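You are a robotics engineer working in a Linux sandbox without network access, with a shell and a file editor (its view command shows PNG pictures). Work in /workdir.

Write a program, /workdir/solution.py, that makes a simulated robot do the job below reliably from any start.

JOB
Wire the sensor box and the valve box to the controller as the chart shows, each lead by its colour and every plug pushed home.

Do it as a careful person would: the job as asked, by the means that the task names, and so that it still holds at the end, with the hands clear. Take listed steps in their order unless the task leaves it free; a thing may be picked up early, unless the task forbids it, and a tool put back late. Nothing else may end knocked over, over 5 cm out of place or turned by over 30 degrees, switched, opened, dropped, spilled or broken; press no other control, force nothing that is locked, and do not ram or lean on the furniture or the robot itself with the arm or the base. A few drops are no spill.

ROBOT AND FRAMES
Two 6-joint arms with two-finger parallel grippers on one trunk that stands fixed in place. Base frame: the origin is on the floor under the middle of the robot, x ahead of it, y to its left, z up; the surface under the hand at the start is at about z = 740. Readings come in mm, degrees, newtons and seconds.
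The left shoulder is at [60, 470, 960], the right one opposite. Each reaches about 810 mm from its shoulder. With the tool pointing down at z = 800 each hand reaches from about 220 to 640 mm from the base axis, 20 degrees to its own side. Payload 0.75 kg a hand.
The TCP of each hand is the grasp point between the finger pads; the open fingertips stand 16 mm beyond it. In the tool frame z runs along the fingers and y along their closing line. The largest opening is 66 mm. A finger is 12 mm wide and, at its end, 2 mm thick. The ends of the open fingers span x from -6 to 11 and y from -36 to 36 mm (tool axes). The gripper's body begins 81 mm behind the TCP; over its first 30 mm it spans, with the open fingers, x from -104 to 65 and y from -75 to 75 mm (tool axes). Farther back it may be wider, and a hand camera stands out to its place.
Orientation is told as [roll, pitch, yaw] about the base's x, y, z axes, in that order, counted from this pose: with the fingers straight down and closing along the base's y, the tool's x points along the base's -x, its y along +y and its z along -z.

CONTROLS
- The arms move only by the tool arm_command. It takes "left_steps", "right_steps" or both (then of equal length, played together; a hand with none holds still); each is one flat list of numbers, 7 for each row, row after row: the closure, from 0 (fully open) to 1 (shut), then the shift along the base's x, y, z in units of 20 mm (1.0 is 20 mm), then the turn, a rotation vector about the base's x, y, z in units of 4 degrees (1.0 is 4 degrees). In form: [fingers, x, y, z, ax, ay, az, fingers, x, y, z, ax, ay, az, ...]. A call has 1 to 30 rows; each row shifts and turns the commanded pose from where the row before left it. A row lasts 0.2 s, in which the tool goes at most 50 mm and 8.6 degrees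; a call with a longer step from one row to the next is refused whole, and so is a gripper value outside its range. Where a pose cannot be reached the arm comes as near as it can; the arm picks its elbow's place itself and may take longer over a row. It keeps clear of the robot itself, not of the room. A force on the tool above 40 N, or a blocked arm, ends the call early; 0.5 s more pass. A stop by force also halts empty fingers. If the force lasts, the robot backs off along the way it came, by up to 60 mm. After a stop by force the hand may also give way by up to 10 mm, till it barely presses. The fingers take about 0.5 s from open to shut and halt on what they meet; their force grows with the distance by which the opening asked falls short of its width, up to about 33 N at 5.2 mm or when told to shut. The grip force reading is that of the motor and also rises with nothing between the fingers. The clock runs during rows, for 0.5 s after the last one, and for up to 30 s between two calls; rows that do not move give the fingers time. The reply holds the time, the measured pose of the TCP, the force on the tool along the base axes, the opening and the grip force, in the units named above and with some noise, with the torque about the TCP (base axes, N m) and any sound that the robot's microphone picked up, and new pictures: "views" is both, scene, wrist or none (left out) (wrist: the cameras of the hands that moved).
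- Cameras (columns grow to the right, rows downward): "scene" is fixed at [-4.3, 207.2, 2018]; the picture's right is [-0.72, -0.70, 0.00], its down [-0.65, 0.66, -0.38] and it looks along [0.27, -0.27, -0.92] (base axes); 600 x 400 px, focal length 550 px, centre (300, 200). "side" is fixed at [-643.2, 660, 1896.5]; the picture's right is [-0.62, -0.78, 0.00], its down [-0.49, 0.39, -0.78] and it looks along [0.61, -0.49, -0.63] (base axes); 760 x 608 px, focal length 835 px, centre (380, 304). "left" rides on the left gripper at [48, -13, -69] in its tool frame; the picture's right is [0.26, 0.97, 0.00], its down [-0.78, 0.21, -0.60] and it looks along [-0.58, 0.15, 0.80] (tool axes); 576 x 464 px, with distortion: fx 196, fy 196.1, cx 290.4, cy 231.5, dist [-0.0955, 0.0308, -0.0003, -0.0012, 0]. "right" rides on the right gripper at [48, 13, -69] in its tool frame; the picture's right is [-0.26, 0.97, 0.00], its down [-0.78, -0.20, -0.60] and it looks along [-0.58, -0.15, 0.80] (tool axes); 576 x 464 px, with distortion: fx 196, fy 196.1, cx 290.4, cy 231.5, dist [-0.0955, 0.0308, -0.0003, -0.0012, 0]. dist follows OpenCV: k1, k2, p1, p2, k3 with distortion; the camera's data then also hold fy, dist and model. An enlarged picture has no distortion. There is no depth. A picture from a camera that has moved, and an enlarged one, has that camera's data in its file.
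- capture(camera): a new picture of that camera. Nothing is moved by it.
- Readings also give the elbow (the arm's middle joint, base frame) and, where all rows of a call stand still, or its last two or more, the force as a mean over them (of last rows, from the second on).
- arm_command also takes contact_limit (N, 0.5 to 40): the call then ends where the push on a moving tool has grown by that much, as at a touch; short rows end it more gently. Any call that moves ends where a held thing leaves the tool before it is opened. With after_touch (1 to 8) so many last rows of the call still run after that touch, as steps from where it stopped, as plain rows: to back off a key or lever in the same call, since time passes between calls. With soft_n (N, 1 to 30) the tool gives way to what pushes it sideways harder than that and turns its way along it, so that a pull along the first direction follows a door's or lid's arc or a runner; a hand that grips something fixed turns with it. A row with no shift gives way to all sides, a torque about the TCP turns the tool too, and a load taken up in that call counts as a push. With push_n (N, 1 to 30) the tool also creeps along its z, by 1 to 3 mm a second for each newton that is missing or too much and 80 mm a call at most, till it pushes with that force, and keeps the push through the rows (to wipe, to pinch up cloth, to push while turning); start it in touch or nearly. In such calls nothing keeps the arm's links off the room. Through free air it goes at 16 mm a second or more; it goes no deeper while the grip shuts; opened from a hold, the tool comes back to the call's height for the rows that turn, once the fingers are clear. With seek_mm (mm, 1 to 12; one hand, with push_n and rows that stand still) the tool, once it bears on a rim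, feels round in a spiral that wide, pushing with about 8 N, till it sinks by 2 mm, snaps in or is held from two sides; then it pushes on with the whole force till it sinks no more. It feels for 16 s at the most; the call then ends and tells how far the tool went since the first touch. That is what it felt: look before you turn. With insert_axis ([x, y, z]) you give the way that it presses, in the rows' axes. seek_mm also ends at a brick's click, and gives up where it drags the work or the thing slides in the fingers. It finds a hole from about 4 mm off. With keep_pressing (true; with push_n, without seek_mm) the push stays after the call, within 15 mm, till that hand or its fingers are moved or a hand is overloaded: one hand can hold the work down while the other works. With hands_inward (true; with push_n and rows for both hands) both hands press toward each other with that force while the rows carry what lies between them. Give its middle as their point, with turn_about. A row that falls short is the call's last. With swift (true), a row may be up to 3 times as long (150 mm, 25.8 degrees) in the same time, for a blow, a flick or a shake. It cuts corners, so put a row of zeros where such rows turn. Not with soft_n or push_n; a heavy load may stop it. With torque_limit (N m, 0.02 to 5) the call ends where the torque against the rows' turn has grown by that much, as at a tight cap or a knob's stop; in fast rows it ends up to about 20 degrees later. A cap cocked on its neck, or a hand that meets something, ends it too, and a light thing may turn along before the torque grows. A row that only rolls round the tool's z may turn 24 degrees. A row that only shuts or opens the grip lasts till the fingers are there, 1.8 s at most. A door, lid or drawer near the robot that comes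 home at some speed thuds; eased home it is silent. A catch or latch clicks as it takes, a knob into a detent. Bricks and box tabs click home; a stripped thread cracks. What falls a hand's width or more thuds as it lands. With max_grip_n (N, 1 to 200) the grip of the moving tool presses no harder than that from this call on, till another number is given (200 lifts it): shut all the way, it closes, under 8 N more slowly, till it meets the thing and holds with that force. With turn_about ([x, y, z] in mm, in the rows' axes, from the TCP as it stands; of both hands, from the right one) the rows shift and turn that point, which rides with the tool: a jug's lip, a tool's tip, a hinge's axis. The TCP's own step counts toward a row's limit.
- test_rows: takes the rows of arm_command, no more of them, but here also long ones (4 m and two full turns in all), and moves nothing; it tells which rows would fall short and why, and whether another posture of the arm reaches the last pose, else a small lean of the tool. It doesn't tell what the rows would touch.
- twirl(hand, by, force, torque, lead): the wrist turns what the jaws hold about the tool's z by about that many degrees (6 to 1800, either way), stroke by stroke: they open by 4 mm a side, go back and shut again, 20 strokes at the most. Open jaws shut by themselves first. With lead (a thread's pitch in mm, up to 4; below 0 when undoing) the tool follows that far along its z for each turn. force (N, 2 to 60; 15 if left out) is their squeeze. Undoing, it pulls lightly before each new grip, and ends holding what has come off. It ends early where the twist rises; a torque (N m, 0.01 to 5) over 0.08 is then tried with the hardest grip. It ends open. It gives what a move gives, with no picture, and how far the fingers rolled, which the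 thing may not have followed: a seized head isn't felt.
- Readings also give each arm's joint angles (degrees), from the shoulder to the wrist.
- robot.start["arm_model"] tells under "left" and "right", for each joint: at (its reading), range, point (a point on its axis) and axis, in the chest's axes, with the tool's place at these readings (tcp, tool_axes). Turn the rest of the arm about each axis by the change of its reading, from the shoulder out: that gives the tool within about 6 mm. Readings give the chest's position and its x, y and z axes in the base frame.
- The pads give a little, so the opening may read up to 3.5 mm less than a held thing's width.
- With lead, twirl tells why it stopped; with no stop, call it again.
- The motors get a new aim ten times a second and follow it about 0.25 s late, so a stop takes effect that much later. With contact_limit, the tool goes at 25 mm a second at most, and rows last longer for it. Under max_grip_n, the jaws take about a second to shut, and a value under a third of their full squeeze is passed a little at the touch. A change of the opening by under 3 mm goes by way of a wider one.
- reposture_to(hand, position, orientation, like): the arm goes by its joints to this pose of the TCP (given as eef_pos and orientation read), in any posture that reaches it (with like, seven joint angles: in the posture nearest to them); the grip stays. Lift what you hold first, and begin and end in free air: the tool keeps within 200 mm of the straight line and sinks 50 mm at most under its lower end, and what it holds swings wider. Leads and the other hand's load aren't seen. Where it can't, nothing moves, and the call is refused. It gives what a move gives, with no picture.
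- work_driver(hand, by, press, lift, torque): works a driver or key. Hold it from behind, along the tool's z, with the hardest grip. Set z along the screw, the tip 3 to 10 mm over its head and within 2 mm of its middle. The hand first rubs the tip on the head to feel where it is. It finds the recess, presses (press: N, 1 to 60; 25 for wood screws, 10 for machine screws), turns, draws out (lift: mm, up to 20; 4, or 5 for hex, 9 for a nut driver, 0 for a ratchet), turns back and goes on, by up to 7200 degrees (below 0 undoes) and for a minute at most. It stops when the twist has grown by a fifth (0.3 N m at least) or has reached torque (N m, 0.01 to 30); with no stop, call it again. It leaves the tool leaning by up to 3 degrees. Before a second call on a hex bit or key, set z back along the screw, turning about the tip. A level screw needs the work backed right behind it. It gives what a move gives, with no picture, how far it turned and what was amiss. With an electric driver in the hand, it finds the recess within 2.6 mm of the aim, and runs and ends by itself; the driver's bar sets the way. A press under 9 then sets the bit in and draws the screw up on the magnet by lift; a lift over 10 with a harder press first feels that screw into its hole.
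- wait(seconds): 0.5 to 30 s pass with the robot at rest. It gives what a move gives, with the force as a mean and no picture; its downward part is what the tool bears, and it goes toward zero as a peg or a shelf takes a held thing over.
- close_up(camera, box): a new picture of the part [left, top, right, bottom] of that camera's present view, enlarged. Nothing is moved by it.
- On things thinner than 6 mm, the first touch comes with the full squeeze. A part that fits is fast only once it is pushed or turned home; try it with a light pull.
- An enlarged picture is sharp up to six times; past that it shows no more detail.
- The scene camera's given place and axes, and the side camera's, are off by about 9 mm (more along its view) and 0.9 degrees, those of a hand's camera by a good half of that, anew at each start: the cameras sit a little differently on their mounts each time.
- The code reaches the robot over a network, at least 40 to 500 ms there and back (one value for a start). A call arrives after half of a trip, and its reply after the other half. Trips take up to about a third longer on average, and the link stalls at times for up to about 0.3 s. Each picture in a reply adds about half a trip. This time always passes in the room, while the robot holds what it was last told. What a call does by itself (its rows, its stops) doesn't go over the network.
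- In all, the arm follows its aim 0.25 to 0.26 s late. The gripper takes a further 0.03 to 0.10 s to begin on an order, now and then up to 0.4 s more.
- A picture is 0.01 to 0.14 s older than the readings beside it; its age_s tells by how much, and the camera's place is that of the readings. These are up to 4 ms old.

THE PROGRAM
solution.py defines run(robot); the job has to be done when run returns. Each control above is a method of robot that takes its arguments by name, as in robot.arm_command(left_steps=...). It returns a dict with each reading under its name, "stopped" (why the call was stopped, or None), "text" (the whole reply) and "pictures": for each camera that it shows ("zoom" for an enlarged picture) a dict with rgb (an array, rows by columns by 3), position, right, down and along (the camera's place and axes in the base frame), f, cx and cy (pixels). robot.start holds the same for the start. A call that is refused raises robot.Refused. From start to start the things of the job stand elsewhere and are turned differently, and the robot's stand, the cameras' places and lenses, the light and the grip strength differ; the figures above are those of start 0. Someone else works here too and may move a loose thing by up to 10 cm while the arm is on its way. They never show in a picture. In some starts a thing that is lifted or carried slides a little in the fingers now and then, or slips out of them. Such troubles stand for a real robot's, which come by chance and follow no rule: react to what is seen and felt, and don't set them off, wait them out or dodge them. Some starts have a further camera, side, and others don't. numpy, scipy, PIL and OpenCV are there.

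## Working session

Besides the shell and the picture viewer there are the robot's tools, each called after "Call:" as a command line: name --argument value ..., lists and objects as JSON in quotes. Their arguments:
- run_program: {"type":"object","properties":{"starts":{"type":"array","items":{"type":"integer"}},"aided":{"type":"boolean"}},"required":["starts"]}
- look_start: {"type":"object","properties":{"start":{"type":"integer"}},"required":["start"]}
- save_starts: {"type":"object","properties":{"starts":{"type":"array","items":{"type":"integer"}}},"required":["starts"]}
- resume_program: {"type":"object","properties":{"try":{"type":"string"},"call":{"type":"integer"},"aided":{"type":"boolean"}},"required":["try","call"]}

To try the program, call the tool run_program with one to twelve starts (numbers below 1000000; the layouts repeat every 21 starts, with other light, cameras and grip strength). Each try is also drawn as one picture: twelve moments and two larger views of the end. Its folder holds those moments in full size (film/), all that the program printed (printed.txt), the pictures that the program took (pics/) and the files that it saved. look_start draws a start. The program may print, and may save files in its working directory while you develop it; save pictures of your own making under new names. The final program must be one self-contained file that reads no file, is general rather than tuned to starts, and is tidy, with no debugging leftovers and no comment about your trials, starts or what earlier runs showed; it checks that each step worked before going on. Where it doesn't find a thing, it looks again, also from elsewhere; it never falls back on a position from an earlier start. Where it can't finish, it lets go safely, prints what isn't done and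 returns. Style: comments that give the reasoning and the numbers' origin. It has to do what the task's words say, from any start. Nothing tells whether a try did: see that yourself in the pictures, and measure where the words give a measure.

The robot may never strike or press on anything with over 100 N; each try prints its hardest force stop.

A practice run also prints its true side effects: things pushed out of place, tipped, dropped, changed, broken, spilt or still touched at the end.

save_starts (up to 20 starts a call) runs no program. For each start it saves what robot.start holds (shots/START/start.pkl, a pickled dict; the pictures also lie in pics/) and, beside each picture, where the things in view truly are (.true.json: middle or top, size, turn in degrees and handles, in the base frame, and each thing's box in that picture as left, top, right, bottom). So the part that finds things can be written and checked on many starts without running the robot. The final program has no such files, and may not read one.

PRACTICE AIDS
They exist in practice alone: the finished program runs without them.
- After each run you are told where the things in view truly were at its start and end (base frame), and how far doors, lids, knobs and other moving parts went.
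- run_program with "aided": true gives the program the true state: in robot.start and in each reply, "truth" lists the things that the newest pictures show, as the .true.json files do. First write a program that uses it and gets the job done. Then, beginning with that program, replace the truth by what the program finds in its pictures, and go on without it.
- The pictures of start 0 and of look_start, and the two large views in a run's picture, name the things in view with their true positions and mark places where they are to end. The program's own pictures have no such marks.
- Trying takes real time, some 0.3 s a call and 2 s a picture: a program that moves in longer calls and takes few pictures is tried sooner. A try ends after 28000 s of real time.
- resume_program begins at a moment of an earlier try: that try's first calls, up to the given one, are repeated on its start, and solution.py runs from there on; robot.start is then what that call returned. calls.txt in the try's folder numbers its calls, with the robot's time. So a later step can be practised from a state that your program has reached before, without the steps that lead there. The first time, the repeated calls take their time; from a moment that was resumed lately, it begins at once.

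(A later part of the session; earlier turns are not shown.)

```bash
cd /workdir && cat src/e_job.py
```

```text
# ---------------------------------------------------------------- the job

PIN_TIP = PLUG_FRONT + PIN_LENGTH
RESTING = 6.0                                # a lying plug's axis above the table
CARRYING = 66.0                              # a carried one's: it clears the seated plugs
HOVER = 48.0                                 # the fingertips above the table, clear of hanging cables
SKIM = 15.0                                  # the same, just clear of a lying barrel
GRIPPED = (8.5, 12.6)                        # the barrel, as the yielding pads let the opening read it
AJAR = 21.0                                  # 4 mm of air on each side of the barrel


def shifted(frame, shift):
    return nudged(frame, np.r_[shift, 0, 0, 0])


def lifted(frame, height):
    return shifted(frame, UP * height)


def around(frame, half):
    """The corners of a block about a frame's origin."""
    return apply(frame, np.mgrid[-1:2:2, -1:2:2, -1:2:2].reshape(3, -1).T * half)


def grasp(lean, backward=False):
    """The tool's pose in a lying plug's frame: the fingertips are on the table, and the stretch of
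    their pads that meets the barrel is centred on it."""
    height = TIP_Z * np.cos(lean) + TIP_NEAR * np.sin(lean) - RESTING
    middle = height * np.tan(lean) - (TIP_FAR + TIP_NEAR) / 2 / np.cos(lean)
    return pointing([-1, 0, 0], np.pi * backward) @ hand([-middle, 0, height], 0, lean)


def hand_points(opening):
    """Points on the fingers, the camera and the gripper's body, in the tool frame."""
    fingers = [(x, side * (opening / 2 + y), TIP_Z - up) for up in range(0, 70, 7) for side in (1, -1)
               for x in (TIP_FAR - 0.35 * up, TIP_NEAR + 0.19 * up) for y in (0, TIP_THICK + 0.43 * up)]
    camera = [(x, y, -62) for x in (30, 68) for y in (-35, 0, 35)]
    body = [(x, y, -81) for x in (-104, -50, 0, 65) for y in (-75, -25, 25, 75)]
    return np.array(fingers + camera + body, float)


def holding(arm):
    return GRIPPED[0] < arm.opening < GRIPPED[1]


def cheapest(options):
    return min(options, key=lambda option: option[0])


class Job:
    def __init__(self, robot):
        self.arms = [Arm(robot, side) for side in ("left", "right")]
        self.active = self.arms[-1]
        self.row, self.wiring = None, {}
        self.seated = set()                  # the sockets whose plugs are home
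        self.loose = {colour: [] for colour in HUES}
        self.views = {}                      # each arm's last pictures of the table
        self.setbacks = []                   # where a plug lay when a try with it failed

    def colour_of(self, socket):
        return next(colour for colour, ends in self.wiring.items() if socket in ends)

    def open_ends(self, *colours):
        return [socket for colour in colours or self.wiring for socket in self.wiring[colour] if socket not in self.seated]

    def setbacks_at(self, place):
        return sum(np.linalg.norm((place - other)[:2]) < 25 for other in self.setbacks)

    # -- room to move

    def use(self, arm):
        """Only one arm works at a time; the other waits aside."""
        if arm is not self.active:
            self.park(self.active)
        self.active = arm

    def park(self, arm):
        self.travel(arm, parking(arm), opening=FULL_OPENING)

    def travel(self, arm, goal, **options):
        """Goes to a pose by a way above the leads and the boxes."""
        safe = TABLE + 110
        ends = [lifted(frame, safe - frame[2, 3]) for frame in (arm.pose, goal) if frame[2, 3] < safe - 10]
        return arm.go(*(end for end in ends if arm.posture(end) is not None), goal, **options)

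    def clearance(self, tool, opening):
        """The hand's least distance from the boxes and the seated plugs."""
        points, least = apply(tool, hand_points(opening)), np.inf
        for box, frame in enumerate(self.row.boxes):
            half = BOX_SOCKETS[box][0] + BOX_END
            low, high = np.array([0, -half, -100]), np.array([BOX_DEPTH, half, BOX_TOPS[box]])
            local = apply(np.linalg.inv(frame), points)
            least = min(least, np.linalg.norm(local - np.clip(local, low, high), axis=1).min())
        for socket in self.seated:
            local = apply(np.linalg.inv(self.row.sockets[socket]), points)
            local[:, 0] -= np.clip(local[:, 0], PROFILE[0, 0] - PLUG_FRONT + 4, 0)
            least = min(least, np.linalg.norm(local, axis=1).min() - PLUG_RADIUS)
        return least

    # -- planning

    def pick_cost(self, arm, tool):
        """What it costs to come down to this pose at the table; inf if that can't be done."""
        room = min(self.clearance(lifted(tool, height), AJAR) for height in (0, HOVER / 2, HOVER))
        if room < 2:
            return np.inf
        return max(arm.strain(tool), arm.strain(lifted(tool, HOVER))) + max(0, 10 - room) / 4

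    def way_in(self, arm, held, socket):
        """The cheapest way to have the held plug home: (cost, the tool's pose). A plug may go in
        rolled about its own axis; that brings the wrist nearer to the shoulder."""
        best = (np.inf, None)
        # The farther the arm reaches across, the more it yields sideways when it pushes.
        across = max(0, abs(self.row.middles[socket][1] - arm.pivots[1][1]) - 400) / 40
        for roll in (0, 10, 20, 30, 40):
            if across + roll / 15 < best[0]:
                plug = self.row.sockets[socket] @ pose(turn([-arm.sign * rad(roll), 0, 0]), [-PLUG_FRONT, 0, 0])
                tool = plug @ np.linalg.inv(held)
                if self.clearance(tool, 2 * PLUG_RADIUS) > 2 and arm.reach_margin(tool) > 20:
                    strain = max(arm.strain(tool), arm.strain(shifted(tool, -40 * plug[:3, 0])))
                    best = cheapest([best, (across + roll / 15 + strain, tool)])
        return best

    def best_grasp(self, plug, socket):
        """The cheapest grasp of a lying plug that also brings it home: (cost, arm, grasp)."""
        best = (np.inf, None, None)
        for lean in (25, 20, 30, 15, 35, 10):
            for arm in self.arms:
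                # At 25 degrees the camera sees both the pin and the socket between the fingers.
                cost = abs(lean - 25) / 10 + 0.3 * (arm is not self.active)
                hold = grasp(rad(lean))
                if cost < best[0]:
                    cost += self.pick_cost(arm, plug.frame @ hold)
                if cost < best[0]:
                    cost += self.way_in(arm, np.linalg.inv(hold), socket)[0]
                best = cheapest([best, (cost, arm, hold)])
        return best

    def shadow(self, socket, places, loop=None):
        """How much a plug in this socket would hinder picking at these places. Its cable runs
        straight out for 60 mm, swings toward its `loop`, and reaches the table after about 130 mm."""
        to_socket = np.linalg.inv(self.row.sockets[socket])
        back, aside = (apply(to_socket, places)[:, :2] * [-1, 1]).T
        if loop is not None:
            x, y, _ = apply(to_socket, loop)
            aside = aside - y * np.clip((back - 60) / max(-x - 60, 100), 0, 1) ** 2
        return np.clip((42 - abs(aside)) / 25, 0, 1) * np.interp(back, [45, 70, 130, 220], [4, 1.5, 1, 0])

    def clutter(self, colour, frame):
        """The share of other leads in the last pictures of where the fingers would grip a plug."""
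        spots = apply(frame, np.mgrid[-12:12.1:3, -16:16.1:2, -2:-1].reshape(3, -1).T)
        shares = [0.0]
        for picture in sum(self.views.values(), []):
            pixels = picture.project(spots)
            if picture.shows(pixels).all():
                shares.append(picture.sample(picture.mask("lead") - picture.mask(colour), pixels).mean())
        return max(shares)

    def next_step(self):
        """The loose plug to take next, its socket, and a plug that must first be moved from
        under that socket, or None. The order is the one in which the least comes to hang over
        plugs that are still to be picked up."""
        steps = []
        for colour, plugs in self.loose.items():
            # The left plug goes to the left socket, so that the lead doesn't cross itself.
            plugs, ends = sorted(plugs, key=lambda plug: -plug.middle[1]), self.open_ends(colour)
            if len(plugs) == 1:
                ends.sort(key=lambda end: np.linalg.norm(self.row.middles[end] - plugs[0].middle))
            steps += zip(plugs, ends)
        places = np.array([plug.middle for plug, _ in steps])
        shadows = np.array([self.shadow(socket, places, apply(plug.frame, [-130, 0, 0])) for plug, socket in steps])
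        np.fill_diagonal(shadows, 0)

        @functools.lru_cache(None)
        def cost_from(first, left):
            rest = left - {first}
            return shadows[first, list(rest)].sum() + min((cost_from(k, rest) for k in rest), default=0)

        # A cable across the place of the grip covers an eighth of it. It may well be gone later.
        costs = [cost_from(k, frozenset(range(len(steps)))) + 0.3 * shadows[k].sum()
                 + min(12 * self.clutter(plug.colour, plug.frame), 1.5) + 0.7 * self.setbacks_at(plug.middle)
                 + 0.5 * (len(self.loose[plug.colour]) < len(self.open_ends(plug.colour)))
                 + 0.2 * ((socket < len(SOCKETS) / 2) != (self.active.side == "left"))
                 for k, (plug, socket) in enumerate(steps)]
        note('steps', [(s[1], round(float(c), 1)) for c, s in zip(costs, steps)], 'shadow', shadows[np.argmin(costs)])
        best = int(np.argmin(costs))
        under = int(np.argmax(shadows[best]))
        return steps[best], steps[under] if shadows[best, under] > 2 and not self.setbacks_at(places[under]) else None

    def free_place(self, arm, plug, hold, socket, joints):
        """Where best to set a plug down with this grasp: (cost, the tool's pose). It should lie free,
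        near where it was, and point at the boxes. `joints` is the posture from which it comes."""
        left = apply(np.linalg.inv(self.row.frame), plug.middle)[1]
        lefts = np.unique(np.clip(left + np.arange(-100, 101, 20), -270, 270))    # the table is as wide as the row
        places = apply(self.row.frame, [(-back, y, TABLE + RESTING - SOCKET_Z) for back in (80, 110, 140, 170) for y in lefts])
        costs = (np.linalg.norm(places - plug.middle, axis=1) + abs(places[:, 1] - self.row.middles[socket][1])) / 120
        costs += sum(self.shadow(other, places) * (2 if other in self.seated else 1)
                     for ends in self.wiring.values() for other in ends if other != socket)
        for other in sum(self.loose.values(), []):
            costs += np.clip(6 - np.linalg.norm(places - other.middle, axis=1) / 10, 0, None)
        costs += [12 * self.clutter(plug.colour, pointing(place, self.row.numbers[3])) + self.setbacks_at(place) for place in places]
        best = (np.inf, None)
        for k in np.argsort(costs)[:15]:
            for heading in (0, 30, -30, 60, -60, 90, -90, 120, -120):
                cost = costs[k] + abs(heading) / 20
                tool = pointing(places[k], self.row.numbers[3] + rad(heading)) @ hold
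                if cost < best[0]:
                    cost += self.pick_cost(arm, tool)
                if cost < best[0] and abs(arm.posture(tool) - joints).max() < rad(150):
                    best = (cost, tool)
        return best

    def way_down(self, arm, plug, hold, cables):
        """Where the fingertips should come down, ahead and aside of their place on the barrel, so
        that no cable gets under or between them. From ahead or behind they comb crossing cables
        off the barrel; from aside, shut and above the barrel, they push hanging ones away."""
        middle = apply(hold, [(TIP_FAR + TIP_NEAR) / 2, 0, TIP_Z])[0]
        height = cables[:, 2] + RESTING

        def caught(ahead, aside, opening):
            beyond = np.maximum(abs(cables[:, 0] - middle - ahead) - (TIP_NEAR - TIP_FAR) / 2,
                                abs(cables[:, 1] - aside) - opening / 2 - TIP_THICK) - CABLE_RADIUS
            return np.clip(1 - beyond / 4, 0, 1)     # the fingers land within about 4 mm

        ways = [(np.inf, 0, 0)]
        for ahead in (0, 8, -8, 16, -16, 24):
            for aside in (0, 14, -14, 22, -22, 30, -30):
                risks = caught(ahead, 0, AJAR)
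                if aside:
                    risks = np.maximum(risks * np.interp(height, [6, SKIM - 2, SKIM + 4], [1, 0.5, 0]),
                                       caught(ahead, aside, 0) * (height > 7))
                cost = risks.max(initial=0) + abs(ahead) / 120 + abs(aside) / 120
                tool = plug.frame @ shifted(hold, [ahead, aside, 0])
                if cost < cheapest(ways)[0] and self.pick_cost(arm, tool) < np.inf:
                    ways.append((cost, ahead, aside))
        note('way down', len(cables), cheapest(ways), 'plain', float(caught(0, 0, AJAR).max(initial=0)))
        return cheapest(ways)[1:]

    # -- looking

    def read_wiring(self):
        for x, y, z, lean in ((380, 120, 1070, 55), (330, 40, 1020, 62), (300, 220, 1100, 58), (400, 60, 980, 70)):
            for arm in sorted(self.arms, key=lambda arm: arm is not self.active):
                self.use(arm)
                if self.travel(arm, hand([x, arm.sign * y, z], 0, rad(lean)), opening=FULL_OPENING):
                    wiring = read_chart(overview(arm), self.row)
                    note('wiring', wiring)
                    # each lead joins one of the end boxes to the controller
                    if wiring and all([SOCKETS[end][0] for end in ends].count(1) == 1 for ends in wiring.values()):
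                        return wiring
        raise Unfinished("the chart can't be read")

    def plugs_in(self, picture, colour):
        """The plugs of this colour that lie before the boxes."""
        def on_bench(points):
            return (self.row.depth_in(points) < 10) & (points[:, 0] > 120) & (abs(points[:, 1]) < 620)

        homes = [apply(self.row.sockets[socket], [-PLUG_FRONT, 0, 0]) for socket in self.wiring[colour]]
        plugs = [plug for plug in find_plugs(picture, colour, self.row.table, on_bench) if plug.middle[2] < self.row.table + 22
                 and all(np.linalg.norm(np.cross(unit(plug.middle - picture.eye), home - picture.eye)) > 12 for home in homes)]
        for plug in plugs:
            middle = plug.middle
            if np.linalg.norm(middle - picture.eye) > 160:       # from afar, its size tells its range badly
                middle = picture.on_level(picture.project(middle[None]), self.row.table + RESTING)[0]
            plug.frame, plug.colour = pointing(middle, heading_of(plug.frame)), colour
        return plugs

    def look_over(self, arm, aside=110.0, back=220.0, lean=40.0):
        """Looks at the table from before the boxes, `aside` from their middle, and notes the plugs."""
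        self.use(arm)
        stations = [self.row.frame @ hand([-back, arm.sign * (aside + more), 145], 0, rad(lean - less))
< truncated lines 274-309 >
...miss = difference(found.frame, plug.frame)
                if np.linalg.norm(miss[:2]) < 20 and abs(miss[5]) < rad(20):
                    return found, find_cables(picture, plug.colour, found)
        return None

    def look_at_held(self, arm, colour, held, socket):
        """The held plug's pose in the tool frame, or None; the socket beyond it corrects the arm."""
        picture = arm.look(np.r_[around(arm.pose @ held, [32, 12, 10]), around(self.row.sockets[socket], [1, 16, 16])])
        rims = arm.correct(picture, self.row)
        plug = find_held(picture, colour, arm.pose @ held)
        note('slip', plug and difference(np.linalg.inv(arm.pose) @ plug.frame, held) * [1, 1, 1, 57, 57, 57], 'rim', rims[socket], truly(arm, colour))
        return plug and np.linalg.inv(arm.pose) @ plug.frame

    def gap_at(self, socket):
        """Looks at a socket from above: how far its plug is from home, or None if none is seen."""
        frame = self.row.sockets[socket]
        arm = self.arms[int(frame[1, 3] < 0)]
        self.use(arm)
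        for back, aside, lean in ((75, 0, 38), (60, 45, 30), (60, -45, 30), (110, 20, 48)):
            views = [frame @ pose(turn([-arm.sign * rad(roll), 0, 0])) @ hand([-back, arm.sign * aside, 75], 0, rad(lean))
                     for roll in (0, 20, 35)]
            view = next((view for view in views if arm.strain(view) < 3), None)
            if view is not None and self.travel(arm, view, opening=FULL_OPENING):
                picture = arm.look(around(frame @ pose(position=[-20, 0, 0]), [30, 60, 12]))
                gap = find_gap(picture, self.colour_of(socket), frame) if arm.correct(picture, self.row).any() else None
                if gap is not None:
                    return gap
        return None

    # -- handling a plug

    def pick(self, arm, plug, hold):
        """Grips a lying plug. Gives its pose in the tool frame, or None if it wasn't there."""
        self.use(arm)
        self.loose[plug.colour].remove(plug)
        sight = self.look_closely(arm, plug, hold)
        if sight is None:
            return None
        plug, cables = sight
        ahead, aside = self.way_down(arm, plug, hold, cables)

        def at(ahead, aside, height):
            return plug.frame @ shifted(hold, [ahead, aside, height])

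        ready = True
        if aside:
            arm.grip(0)
            ready = (arm.go(at(ahead, aside, HOVER), within=3.0) and arm.go(at(ahead, aside, SKIM + 1), within=2.0)
                     and arm.go(at(ahead, 0, SKIM + 1), pace=6.0))
            arm.grip(AJAR)
        elif np.linalg.norm((arm.pose[:3, 3] - at(ahead, 0, 0)[:3, 3])[:2]) > 5:
            ready = arm.go(at(ahead, 0, HOVER), opening=AJAR)
        ready = ready and arm.go(at(ahead, 0, SKIM), opening=AJAR, within=2.0)
        if ahead:
            ready = ready and arm.go(at(ahead, 0, 1), learn=False) and arm.go(at(0, 0, 1), pace=5.0, learn=False)
        # The last 1.5 mm make sure that the fingertips rest on the table.
        if not (ready and arm.go(at(0, 0, -1.5), learn=False)):
            return None
        note('down', (np.linalg.inv(plug.frame) @ arm.pose)[:3, 3] - hold[:3, 3], arm.force)
        return self.shut_on(arm, plug.frame)

    def shut_on(self, arm, plug):
        """Shuts the fingers, which pushes the plug into their middle plane. Gives its pose there."""
        arm.grip(0)
        note('grip', arm.opening)
        held = np.linalg.inv(arm.pose) @ plug
        axis, across = unit(held[:3, 0] * [1, 0, 1]), np.array([0, np.sign(held[1, 1]), 0])
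        return pose(np.c_[axis, across, np.cross(axis, across)], held[:3, 3] * [1, 0, 1])

    def carry(self, arm, held, goal, **options):
        """Lifts the held plug, and takes it over the other leads to the tool pose `goal`."""
        ends = [lifted(frame, self.row.table + CARRYING - (frame @ held)[2, 3]) for frame in (arm.pose, goal)]
        return arm.go(*(end for end in ends if arm.posture(end) is not None), goal, pace=20.0, **options)

    def let_go(self, arm):
        """Opens the fingers and draws them out along themselves, or else straight up."""
        arm.grip(AJAR + 2)
        if not arm.go(arm.pose @ pose(position=[0, 0, -45]), learn=False):
            arm.go(lifted(arm.pose, 45), learn=False)

    def put_down(self, arm, plug, hold, held, socket):
        """Sets whatever is still in the fingers down on a free place, and lets go."""
        tool = self.free_place(arm, plug, hold, socket, arm.joints + arm.offsets)[1] if arm.opening > 1.0 else None
        if tool is not None:
            lowest = apply(tool @ held, [[PIN_TIP, 0, -2], [-PLUG_FRONT, 0, -RESTING]])[:, 2].min()
            note('put down', tool[:3, 3], np.degrees(heading_of(tool @ held)))
            self.carry(arm, held, lifted(tool, 1.5 + max(0.0, self.row.table - lowest)), learn=False)
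        self.let_go(arm)

    def before(self, home, socket, gap):
        """The tool's pose with the pin's tip this far before the socket, and 0.7 mm high: the hand
        sinks by about that much as it creeps forward."""
        return shifted(home, self.row.sockets[socket][:3, :3] @ [-PIN_LENGTH - gap, 0, 0.7])

    def viewpoint(self, arm, home, socket):
        """A pose before the socket from which the camera sees it between the fingers."""
        return lifted(self.before(home, socket, 16), -3.5) @ pose(position=[0, 0.4 * arm.mount[1, 3], 0])

    def pin_tip(self, arm, held, socket):
        return apply(np.linalg.inv(self.row.sockets[socket]) @ arm.pose @ held, [PIN_TIP, 0, 0])

    def enter(self, arm, held, home, socket):
        """Tries to slide the pin into the hole, gently. The arm stops within 2 mm of its aim but
        the hole takes only 1.3, so it may take some goes. Tells whether the way was free."""
        touches = 0
        for goes_left in range(9, -1, -1):
            # Coming straight in leaves each joint's friction on the side it has during the push.
            if not (arm.go(self.before(home, socket, 9)) and arm.go(self.before(home, socket, 2.5)) and holding(arm)):
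                return False
            tip = self.pin_tip(arm, held, socket)
            note('tip', tip)
            if np.hypot(tip[1], tip[2] - 0.7) < (1.3 if goes_left > 4 else 2.0) or not goes_left:
                touches += 1
                if touches == 4 or not goes_left:        # the last go is left to the robot's own search
                    break
                # The pin goes 8 mm deep before it meets the socket's spring.
                arm.go(self.before(home, socket, -6), pace=3.0, learn=False)
                note('enter', self.pin_tip(arm, held, socket), truly(arm, self.colour_of(socket)))
                if self.pin_tip(arm, held, socket)[0] > 3.2:
                    break
        return True

    def push(self, arm, held, socket, forces):
        """Feels for the hole and pushes the plug in. Tells whether it snapped home."""
        frame, colour = self.row.sockets[socket], self.colour_of(socket)
        for force in forces:
            if force > forces[0]:
                # More force tips the plug in the fingers unless its pin is well in, and straight.
                held = self.look_at_held(arm, colour, held, socket) if arm.stopped and holding(arm) else None
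                if held is None or self.pin_tip(arm, held, socket)[0] < 5 or (arm.pose @ held)[:3, 0] @ frame[:3, 0] < 0.97:
                    break
            arm.send([], rest=3, push_n=force, seek_mm=5 if force == forces[0] else 1, insert_axis=frame[:3, 0].tolist())
            note('push', force, self.pin_tip(arm, held, socket), arm.heard, arm.opening, truly(arm, colour))
            if "snap" in arm.heard:
                return True
        if not arm.stopped:
            arm.back_off(-30 * frame[:3, 0])
        return False

    def plug_in(self, arm, held, socket):
        """Pushes the held plug home from before its socket, or else draws it back. Gives whether it
        is home, and its pose in the tool frame."""
        # 14 N seat a plug that goes in straight; friction on its side may call for more.
        for forces in ((14, 18), (14, 18), (14, 18, 22), (14, 18, 22)):
            if not holding(arm):
                break
            seen = self.look_at_held(arm, self.colour_of(socket), held, socket)
            held = held if seen is None else seen
            home = self.way_in(arm, held, socket)[1]
            if home is None:
                break
            if self.enter(arm, held, home, socket) and self.push(arm, held, socket, forces):
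                return True, held
            depth = self.pin_tip(arm, held, socket)[0]
            if depth > -8:
                arm.go(shifted(arm.pose, (-14 - depth) * self.row.sockets[socket][:3, 0]), pace=6.0, learn=False)
            arm.go(self.viewpoint(arm, home, socket), within=3.0)
        return False, held

    def finish(self, arm, plug, hold, held, socket):
        """Plugs the held plug in, or lays it down again. Tells whether it is home."""
        home, held = self.plug_in(arm, held, socket)
        if home:
            self.seated.add(socket)
            self.let_go(arm)
        else:
            self.put_down(arm, plug, hold, held, socket)
        return home

    def wire(self, plug, socket, arm, hold):
        """Takes a lying plug to its socket. Tells whether it is home."""
        held = self.pick(arm, plug, hold)
        home = None if held is None or not holding(arm) else self.way_in(arm, held, socket)[1]
        if home is None:                     # no plug in the fingers, or a cable as well
            self.let_go(arm)
            return False
        if not self.carry(arm, held, self.viewpoint(arm, home, socket), within=3.0):
            self.put_down(arm, plug, hold, held, socket)
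            return False
        return self.finish(arm, plug, hold, held, socket)

    def move_aside(self, plug, socket):
        """Lays a plug where it is easier to take, by any grasp. Tells whether there was one."""
        best = (np.inf, None, None)
        for lean, backward in ((20, False), (10, False), (0, False), (0, True), (10, True), (20, True)):
            for arm in self.arms:
                hold = grasp(rad(lean), backward)
                cost = self.pick_cost(arm, plug.frame @ hold)
                if cost < best[0]:
                    cost += self.free_place(arm, plug, hold, socket, arm.posture(plug.frame @ hold))[0]
                best = cheapest([best, (cost, arm, hold)])
        _, arm, hold = best
        note('ASIDE', plug.colour, plug.middle, best[0])
        if arm is None:
            return False
        held = self.pick(arm, plug, hold)
        if held is None:
            self.let_go(arm)
        else:
            self.put_down(arm, plug, hold, held, socket)
        return True

    def plug_in_again(self, socket, gap):
        """Draws out a plug that sits in its socket without having snapped, and starts afresh."""
        frame, hold = self.row.sockets[socket], grasp(rad(25))
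        _, home, arm = cheapest((*self.way_in(arm, np.linalg.inv(hold), socket), arm) for arm in self.arms)
        if home is None:
            return
        self.use(arm)
        tool = shifted(home, -gap * frame[:3, 0])
        note('AGAIN', socket, gap)
        if (self.travel(arm, tool @ pose(position=[0, 0, -45]), opening=AJAR)
                and arm.go(tool @ pose(position=[0, 0, -SKIM]), within=2.0) and arm.go(tool, learn=False)):
            held = self.shut_on(arm, tool @ np.linalg.inv(hold))
            if holding(arm) and arm.go(self.before(home, socket, 14), pace=6.0, learn=False):
                arm.go(self.viewpoint(arm, home, socket), within=3.0)
                plug = SimpleNamespace(colour=self.colour_of(socket), middle=(arm.pose @ held)[:3, 3])
                self.finish(arm, plug, hold, held, socket)
                return
        self.let_go(arm)

    # -- the whole

    def search(self):
        """Looks for the missing plugs, from more and more places and in their sockets."""
        stations = ((110, 220, 40), (110, 260, 12), (40, 160, 20), (230, 160, 20), (300, 250, 20), (130, 130, 5))
        for station in stations:
            for arm in sorted(self.arms, key=lambda arm: arm is not self.active):
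                self.look_over(arm, *station)
                if any(self.loose.values()):
                    return
            for socket in self.open_ends() if station is stations[0] else ():
                gap = self.gap_at(socket)
                if gap is not None:
                    return self.plug_in_again(socket, gap)
        raise Unfinished("no loose plug is to be seen")

    def step(self):
        (plug, socket), under = self.next_step()
        _, arm, hold = self.best_grasp(plug, socket)
        note('STEP', plug.colour, socket, arm and arm.side, plug.middle, arm and np.degrees(np.arcsin(hold[0, 2])))
        # A plug that has twice failed where it lies gets a new place.
        if under or arm is None or self.setbacks_at(plug.middle) % 3 == 2:
            plug, socket = under or (plug, socket)
            if not self.move_aside(plug, socket):
                self.loose[plug.colour].remove(plug)
        elif self.wire(plug, socket, arm, hold):
            plug = None
        if plug:
            note('SETBACK')
            self.setbacks.append(plug.middle)
        if self.open_ends():
            self.look_over(self.active)

    def check(self):
        """Looks at every plug once more; those that aren't home count as open again."""
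        for socket in sorted(self.seated, reverse=self.active.side == "right"):
            gap = self.gap_at(socket)
            # A plug that is home seems 1 to 3 mm off the box, and the spring holds any other 4 mm farther.
            if gap is None or gap > 4.5:
                self.seated.remove(socket)
        return not self.open_ends()

    def work(self):
        self.row = survey(self.arms)
        self.wiring = self.read_wiring()
        for arm in sorted(self.arms, key=lambda arm: arm is not self.active):
            self.look_over(arm)
        for _ in range(40):                  # five tries for each plug
            if not self.open_ends() and self.check():
                return
            if any(self.loose.values()):
                self.step()
            else:
                self.search()
        raise Unfinished("too many tries failed")


def run(robot):
    job = Job(robot)
    try:
        job.work()
        print("Done: all plugs snapped home, and are seen in their sockets.")
    except (Unfinished, robot.Refused) as reason:
        missing = [f"{job.colour_of(socket)} to {SOCKET_NAMES[socket]}" for socket in job.open_ends()]
        print(f"Not done, because {reason}. Not known to be home: {', '.join(missing) or 'any plug'}.")
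        if job.active.asked == 0:
            job.let_go(job.active)
    for arm in job.arms:
        job.park(arm)
    note('END', sorted(job.seated), len(job.setbacks))
```

```bash
cd /workdir && sed -n 270,312p src/e_job.py; cat src/d_survey.py; cat dev_wrap.py build.sh
```

```text
    def look_over(self, arm, aside=110.0, back=220.0, lean=40.0):
        """Looks at the table from before the boxes, `aside` from their middle, and notes the plugs."""
        self.use(arm)
        stations = [self.row.frame @ hand([-back, arm.sign * (aside + more), 145], 0, rad(lean - less))
                    for more in (0, 60, 120, 180) for less in (0, 12, 24)]
        station = next((frame for frame in stations if arm.strain(frame) < 2), None)
        if station is None or not self.travel(arm, station, opening=FULL_OPENING):
            return
        pictures = self.views[arm] = overview(arm)
        for picture in pictures:
            picture.pose = arm.pose @ arm.mount
            arm.correct(picture, self.row)
        for colour in HUES:
            if self.open_ends(colour):
                seen = [plug for picture in pictures for plug in self.plugs_in(picture, colour)]
                self.remember(colour, sorted(seen, key=lambda plug: -plug.edges))
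        note('over', arm.side, {c: [(*p.middle[:2].round().tolist(), round(np.degrees(heading_of(p.frame))), p.edges) for p in v] for c, v in self.loose.items() if v})

    def remember(self, colour, seen):
        """Keeps as many plugs as the lead has loose ends: those just seen, then those seen before."""
        kept = []
        for plug in seen + self.loose[colour]:
            if all(np.linalg.norm((plug.middle - other.middle)[:2]) > (11 if plug in seen else 25) for other in kept):
                kept.append(plug)
        self.loose[colour] = kept[:len(self.open_ends(colour))]

    def look_closely(self, arm, plug, hold):
        """The plug as seen from just above it, and the cables round it; None if it isn't there.
        A cable that hides it from one place doesn't from the next."""
        for aside in (0, 30, -30):
            tool = plug.frame @ shifted(hold, [0, aside, HOVER])
            if arm.strain(tool) == np.inf or self.clearance(tool, AJAR + 9) < 2 and aside:
                continue
            if not (arm.go(tool) if arm.pose[2, 3] < tool[2, 3] + 10 else self.travel(arm, tool, opening=AJAR + 9)):
                return None
            picture = arm.look(around(lifted(plug.frame, 10), [48, 35, 18]))
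            seen = self.plugs_in(picture, plug.colour)
            note('hover', plug.colour, plug.middle, [(p.middle.round(1).tolist(), round(np.degrees(heading_of(p.frame))), p.edges) for p in seen], truly(arm, plug.colour))
            for found in seen:
                miss = difference(found.frame, plug.frame)
                if np.linalg.norm(miss[:2]) < 20 and abs(miss[5]) < rad(20):
                    return found, find_cables(picture, plug.colour, found)
        return None


# ---------------------------------------------------------------- getting to know the place

def parking(arm):
    return hand([290, arm.sign * 400, 930], 0, rad(20))


def calibrate_camera(arm):
    """Measures where the camera truly sits on the hand."""
    for lean in (35, 15, 55, 0):             # each lean puts another ground behind the fingertips
        arm.go(hand([320, arm.sign * 230, 900], 0, rad(lean)), opening=40.0)
        tips = apply(arm.pose, [(x, y, TIP_Z - z) for x in (-18, 18) for y in (-34, 34) for z in (0, 15)])
        mount = find_mount(arm.look(tips), arm.told_mount, arm.opening)
        if mount is not None:
            arm.mount = mount
            return
    raise Unfinished(f"the {arm.side} camera doesn't show the fingertips")


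def overview(arm):
    """Two enlarged pictures, of the left and the right of what lies before the fingers."""
    return [arm.look(box=box) for box in ([0, 0, 316, 255], [260, 0, 576, 255])]


def row_from(match):
    """A straight row through the middles of the matched sockets."""
    ys = np.array([y + (1 - box) * BOX_APART for box, y in SOCKETS])[list(match)]
    middles = np.array(list(match.values()))
    left = unit((ys - ys.mean()) @ middles)
    middle = middles.mean(axis=0) - ys.mean() * left
    return Row([*middle[:2], SOCKET_Z, np.arctan2(-left[0], left[1]), *np.zeros(6)])


def adjust(row, arms, sightings):
    """Fits the row and the arms' offsets to all sightings of sockets. A sighting holds an arm, its
    read joint angles, and {socket: its middle in the camera's frame}."""
    prior = np.r_[100, 100, 3, 1, np.tile([3, 3, rad(3)], 2), np.tile(OFFSET_DOUBT, len(arms))]
    usual = np.r_[row.numbers[:2], SOCKET_Z, row.numbers[3], np.zeros(len(prior) - 4)]

    def misses(x):
        numbers = usual + x * prior
        middles, offsets, out = Row(numbers[:10]).middles, numbers[10:].reshape(-1, 6), [x]
        for arm, joints, seen in sightings:
            camera = arm.chain(joints + offsets[arms.index(arm)])[0] @ arm.mount
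            expected, found = apply(np.linalg.inv(camera), middles[list(seen)]), np.array(list(seen.values()))
            ranges = np.linalg.norm(expected, axis=1)
            # A socket's direction is good to 0.5 mm, given the offsets' drift, and its range to 2 %.
            out += [((unit(expected) - unit(found)) * ranges[:, None]).ravel() / 0.5,
                    (np.linalg.norm(found, axis=1) / ranges - 1) / 0.02]
        return np.concatenate(out)

    start = (np.r_[row.numbers, np.concatenate([arm.offsets for arm in arms])] - usual) / prior
    fit = least_squares(misses, start, loss="soft_l1", f_scale=3, max_nfev=30)
    numbers, information = usual + fit.x * prior, fit.jac.T @ fit.jac
    for k, arm in enumerate(arms):
        own = slice(10 + 6 * k, 16 + 6 * k)
        arm.offsets = numbers[own]
        arm.doubt = np.linalg.inv(information[own, own]) * np.outer(prior[own], prior[own]) + np.eye(6) * rad(0.1) ** 2
    note('adjust', fit.cost, len(fit.fun), abs(fit.fun).max(), numbers[:10], np.degrees(numbers[10:]))
    return Row(numbers[:10])


def sight_sockets(arm, row=None):
    """A sighting from where the arm stands, or None, and its pictures. Without a row to go by,
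    the sockets must show their pattern."""
    pictures = overview(arm)
    discs = [find_discs(picture) for picture in pictures]
    discs = np.array([*discs[0], *(disc for disc in discs[1] if all(np.linalg.norm(discs[0] - disc, axis=1) > 20))])
    match = match_row(discs) if len(discs) else None
    if match is None and row is not None and len(discs):
        misses = np.linalg.norm(row.middles[:, None] - discs[None], axis=2)
        match = {socket: discs[miss.argmin()] for socket, miss in enumerate(misses) if miss.min() < 20}
    note('sight', arm.side, len(discs), sorted(match or []))
    if not match:
        return None, pictures
    camera = np.linalg.inv(pictures[0].pose)
    return (arm, arm.joints, {socket: apply(camera, middle) for socket, middle in match.items()}), pictures


def survey(arms):
    """Finds the boxes, and with them the errors of both arms' readings."""
    row, sightings = None, []
    for arm in arms:
        arm.go(parking(arm))
    for arm in arms:
        calibrate_camera(arm)
        for x, y, lean in ((300, 170, 48), (340, 90, 52), (270, 250, 55), (360, 200, 45)):
            arm.go(hand([x, arm.sign * y, 900], 0, rad(lean)), opening=FULL_OPENING)
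            sighting, _ = sight_sockets(arm)
            if sighting:
                break
        else:
            raise Unfinished(f"the {arm.side} camera doesn't find the boxes")
        sightings.append(sighting)
        row = row or row_from({socket: apply(arm.pose @ arm.mount, middle) for socket, middle in sighting[2].items()})
        row = adjust(row, arms, sightings)
        # Nearer views, from the postures of the work, tell the joints' offsets apart.
        for y in (60, 200):
            if arm.go(row.frame @ hand([-130, arm.sign * y, 70], 0, rad(48))):
                sighting, _ = sight_sockets(arm, row)
                sightings += [sighting] if sighting else []
                row = adjust(row, arms, sightings)
        arm.go(parking(arm))
    return row


# ---- development only: records every call
import pickle as _pk, time as _tm, traceback as _tb
_TXT = []
def note(*a):
    _TXT.append(' '.join(np.array2string(x, precision=2, suppress_small=True, max_line_width=200) if isinstance(x, np.ndarray) else ('%.2f' % x if isinstance(x, float) else str(x)) for x in a).replace('np.float64', '').replace('np.int64', ''))
    _TXT[-1] = '[%d] ' % len(_REC) + _TXT[-1]
_REC = []; _POSES = {}; _LAST = []; _JOB = []
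_look = Arm.look
def _look2(s, *a, **k):
    for i, p in _LAST: _POSES[i] = p.pose
    p = _look(s, *a, **k); _LAST[:] = _LAST[-1:] + [(len(_REC), p)]
    return p
Arm.look = _look2
_init = Job.__init__
def _init2(s, r): _init(s, r); _JOB.append(s)
Job.__init__ = _init2
class _Wrap:
    def __init__(s, robot):
        s._r = robot; s.start = robot.start; s.Refused = robot.Refused; s.truth = robot.start.get('truth')
    def __getattr__(s, name):
        def call(**kw):
            r = getattr(s._r, name)(**kw)
            rr = {k: v for k, v in r.items() if k != 'pictures'}
            rr['pictures'] = {c: {k: (cv2.imencode('.png', v, [cv2.IMWRITE_PNG_COMPRESSION, 1])[1] if k == 'rgb' else v) for k, v in p.items()} for c, p in (r.get('pictures') or {}).items()}
            if r.get('truth'): s.truth = r['truth']
            _REC.append((name, kw, rr))
            if r.get('stopped') and 'it sank and bears' not in r['stopped']: note('STOPPED', r['stopped'][:90])
            if r.get('heard') and 'push_n' not in kw: note('HEARD', r['heard'])
            return r
        return call
_run = run
def run(robot):
    t = _tm.time(); c = _tm.process_time()
    try:
        _run(_Wrap(robot))
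    except Exception:
        note(_tb.format_exc()); print(_tb.format_exc()[-600:])
    finally:
        note('real', _tm.time() - t, 'cpu', _tm.process_time() - c, 'pics', sum(len(r[2]['pictures']) for r in _REC))
        open('log.txt', 'w').write('\n'.join(_TXT) + '\n')
        for i, p in _LAST: _POSES[i] = p.pose
        _pk.dump((robot.start, _REC), open('rec.pkl', 'wb'))
        _pk.dump((_POSES, _JOB[0].row.numbers if _JOB and _JOB[0].row else None), open('poses.pkl', 'wb'))
def truly(arm, colour):
    return [(*[int(v) for v in t['centre']], int(t['yaw'] + 90), t['tilt'] - 90) for t in (arm.robot.truth or []) if t['name'] == colour + ' lab plug']
#!/bin/bash
# build.sh [experiment.py] : dev build with recorder
cd /workdir; cat src/*.py $1 dev_wrap.py > solution.py; python3 -m py_compile solution.py && echo built
```

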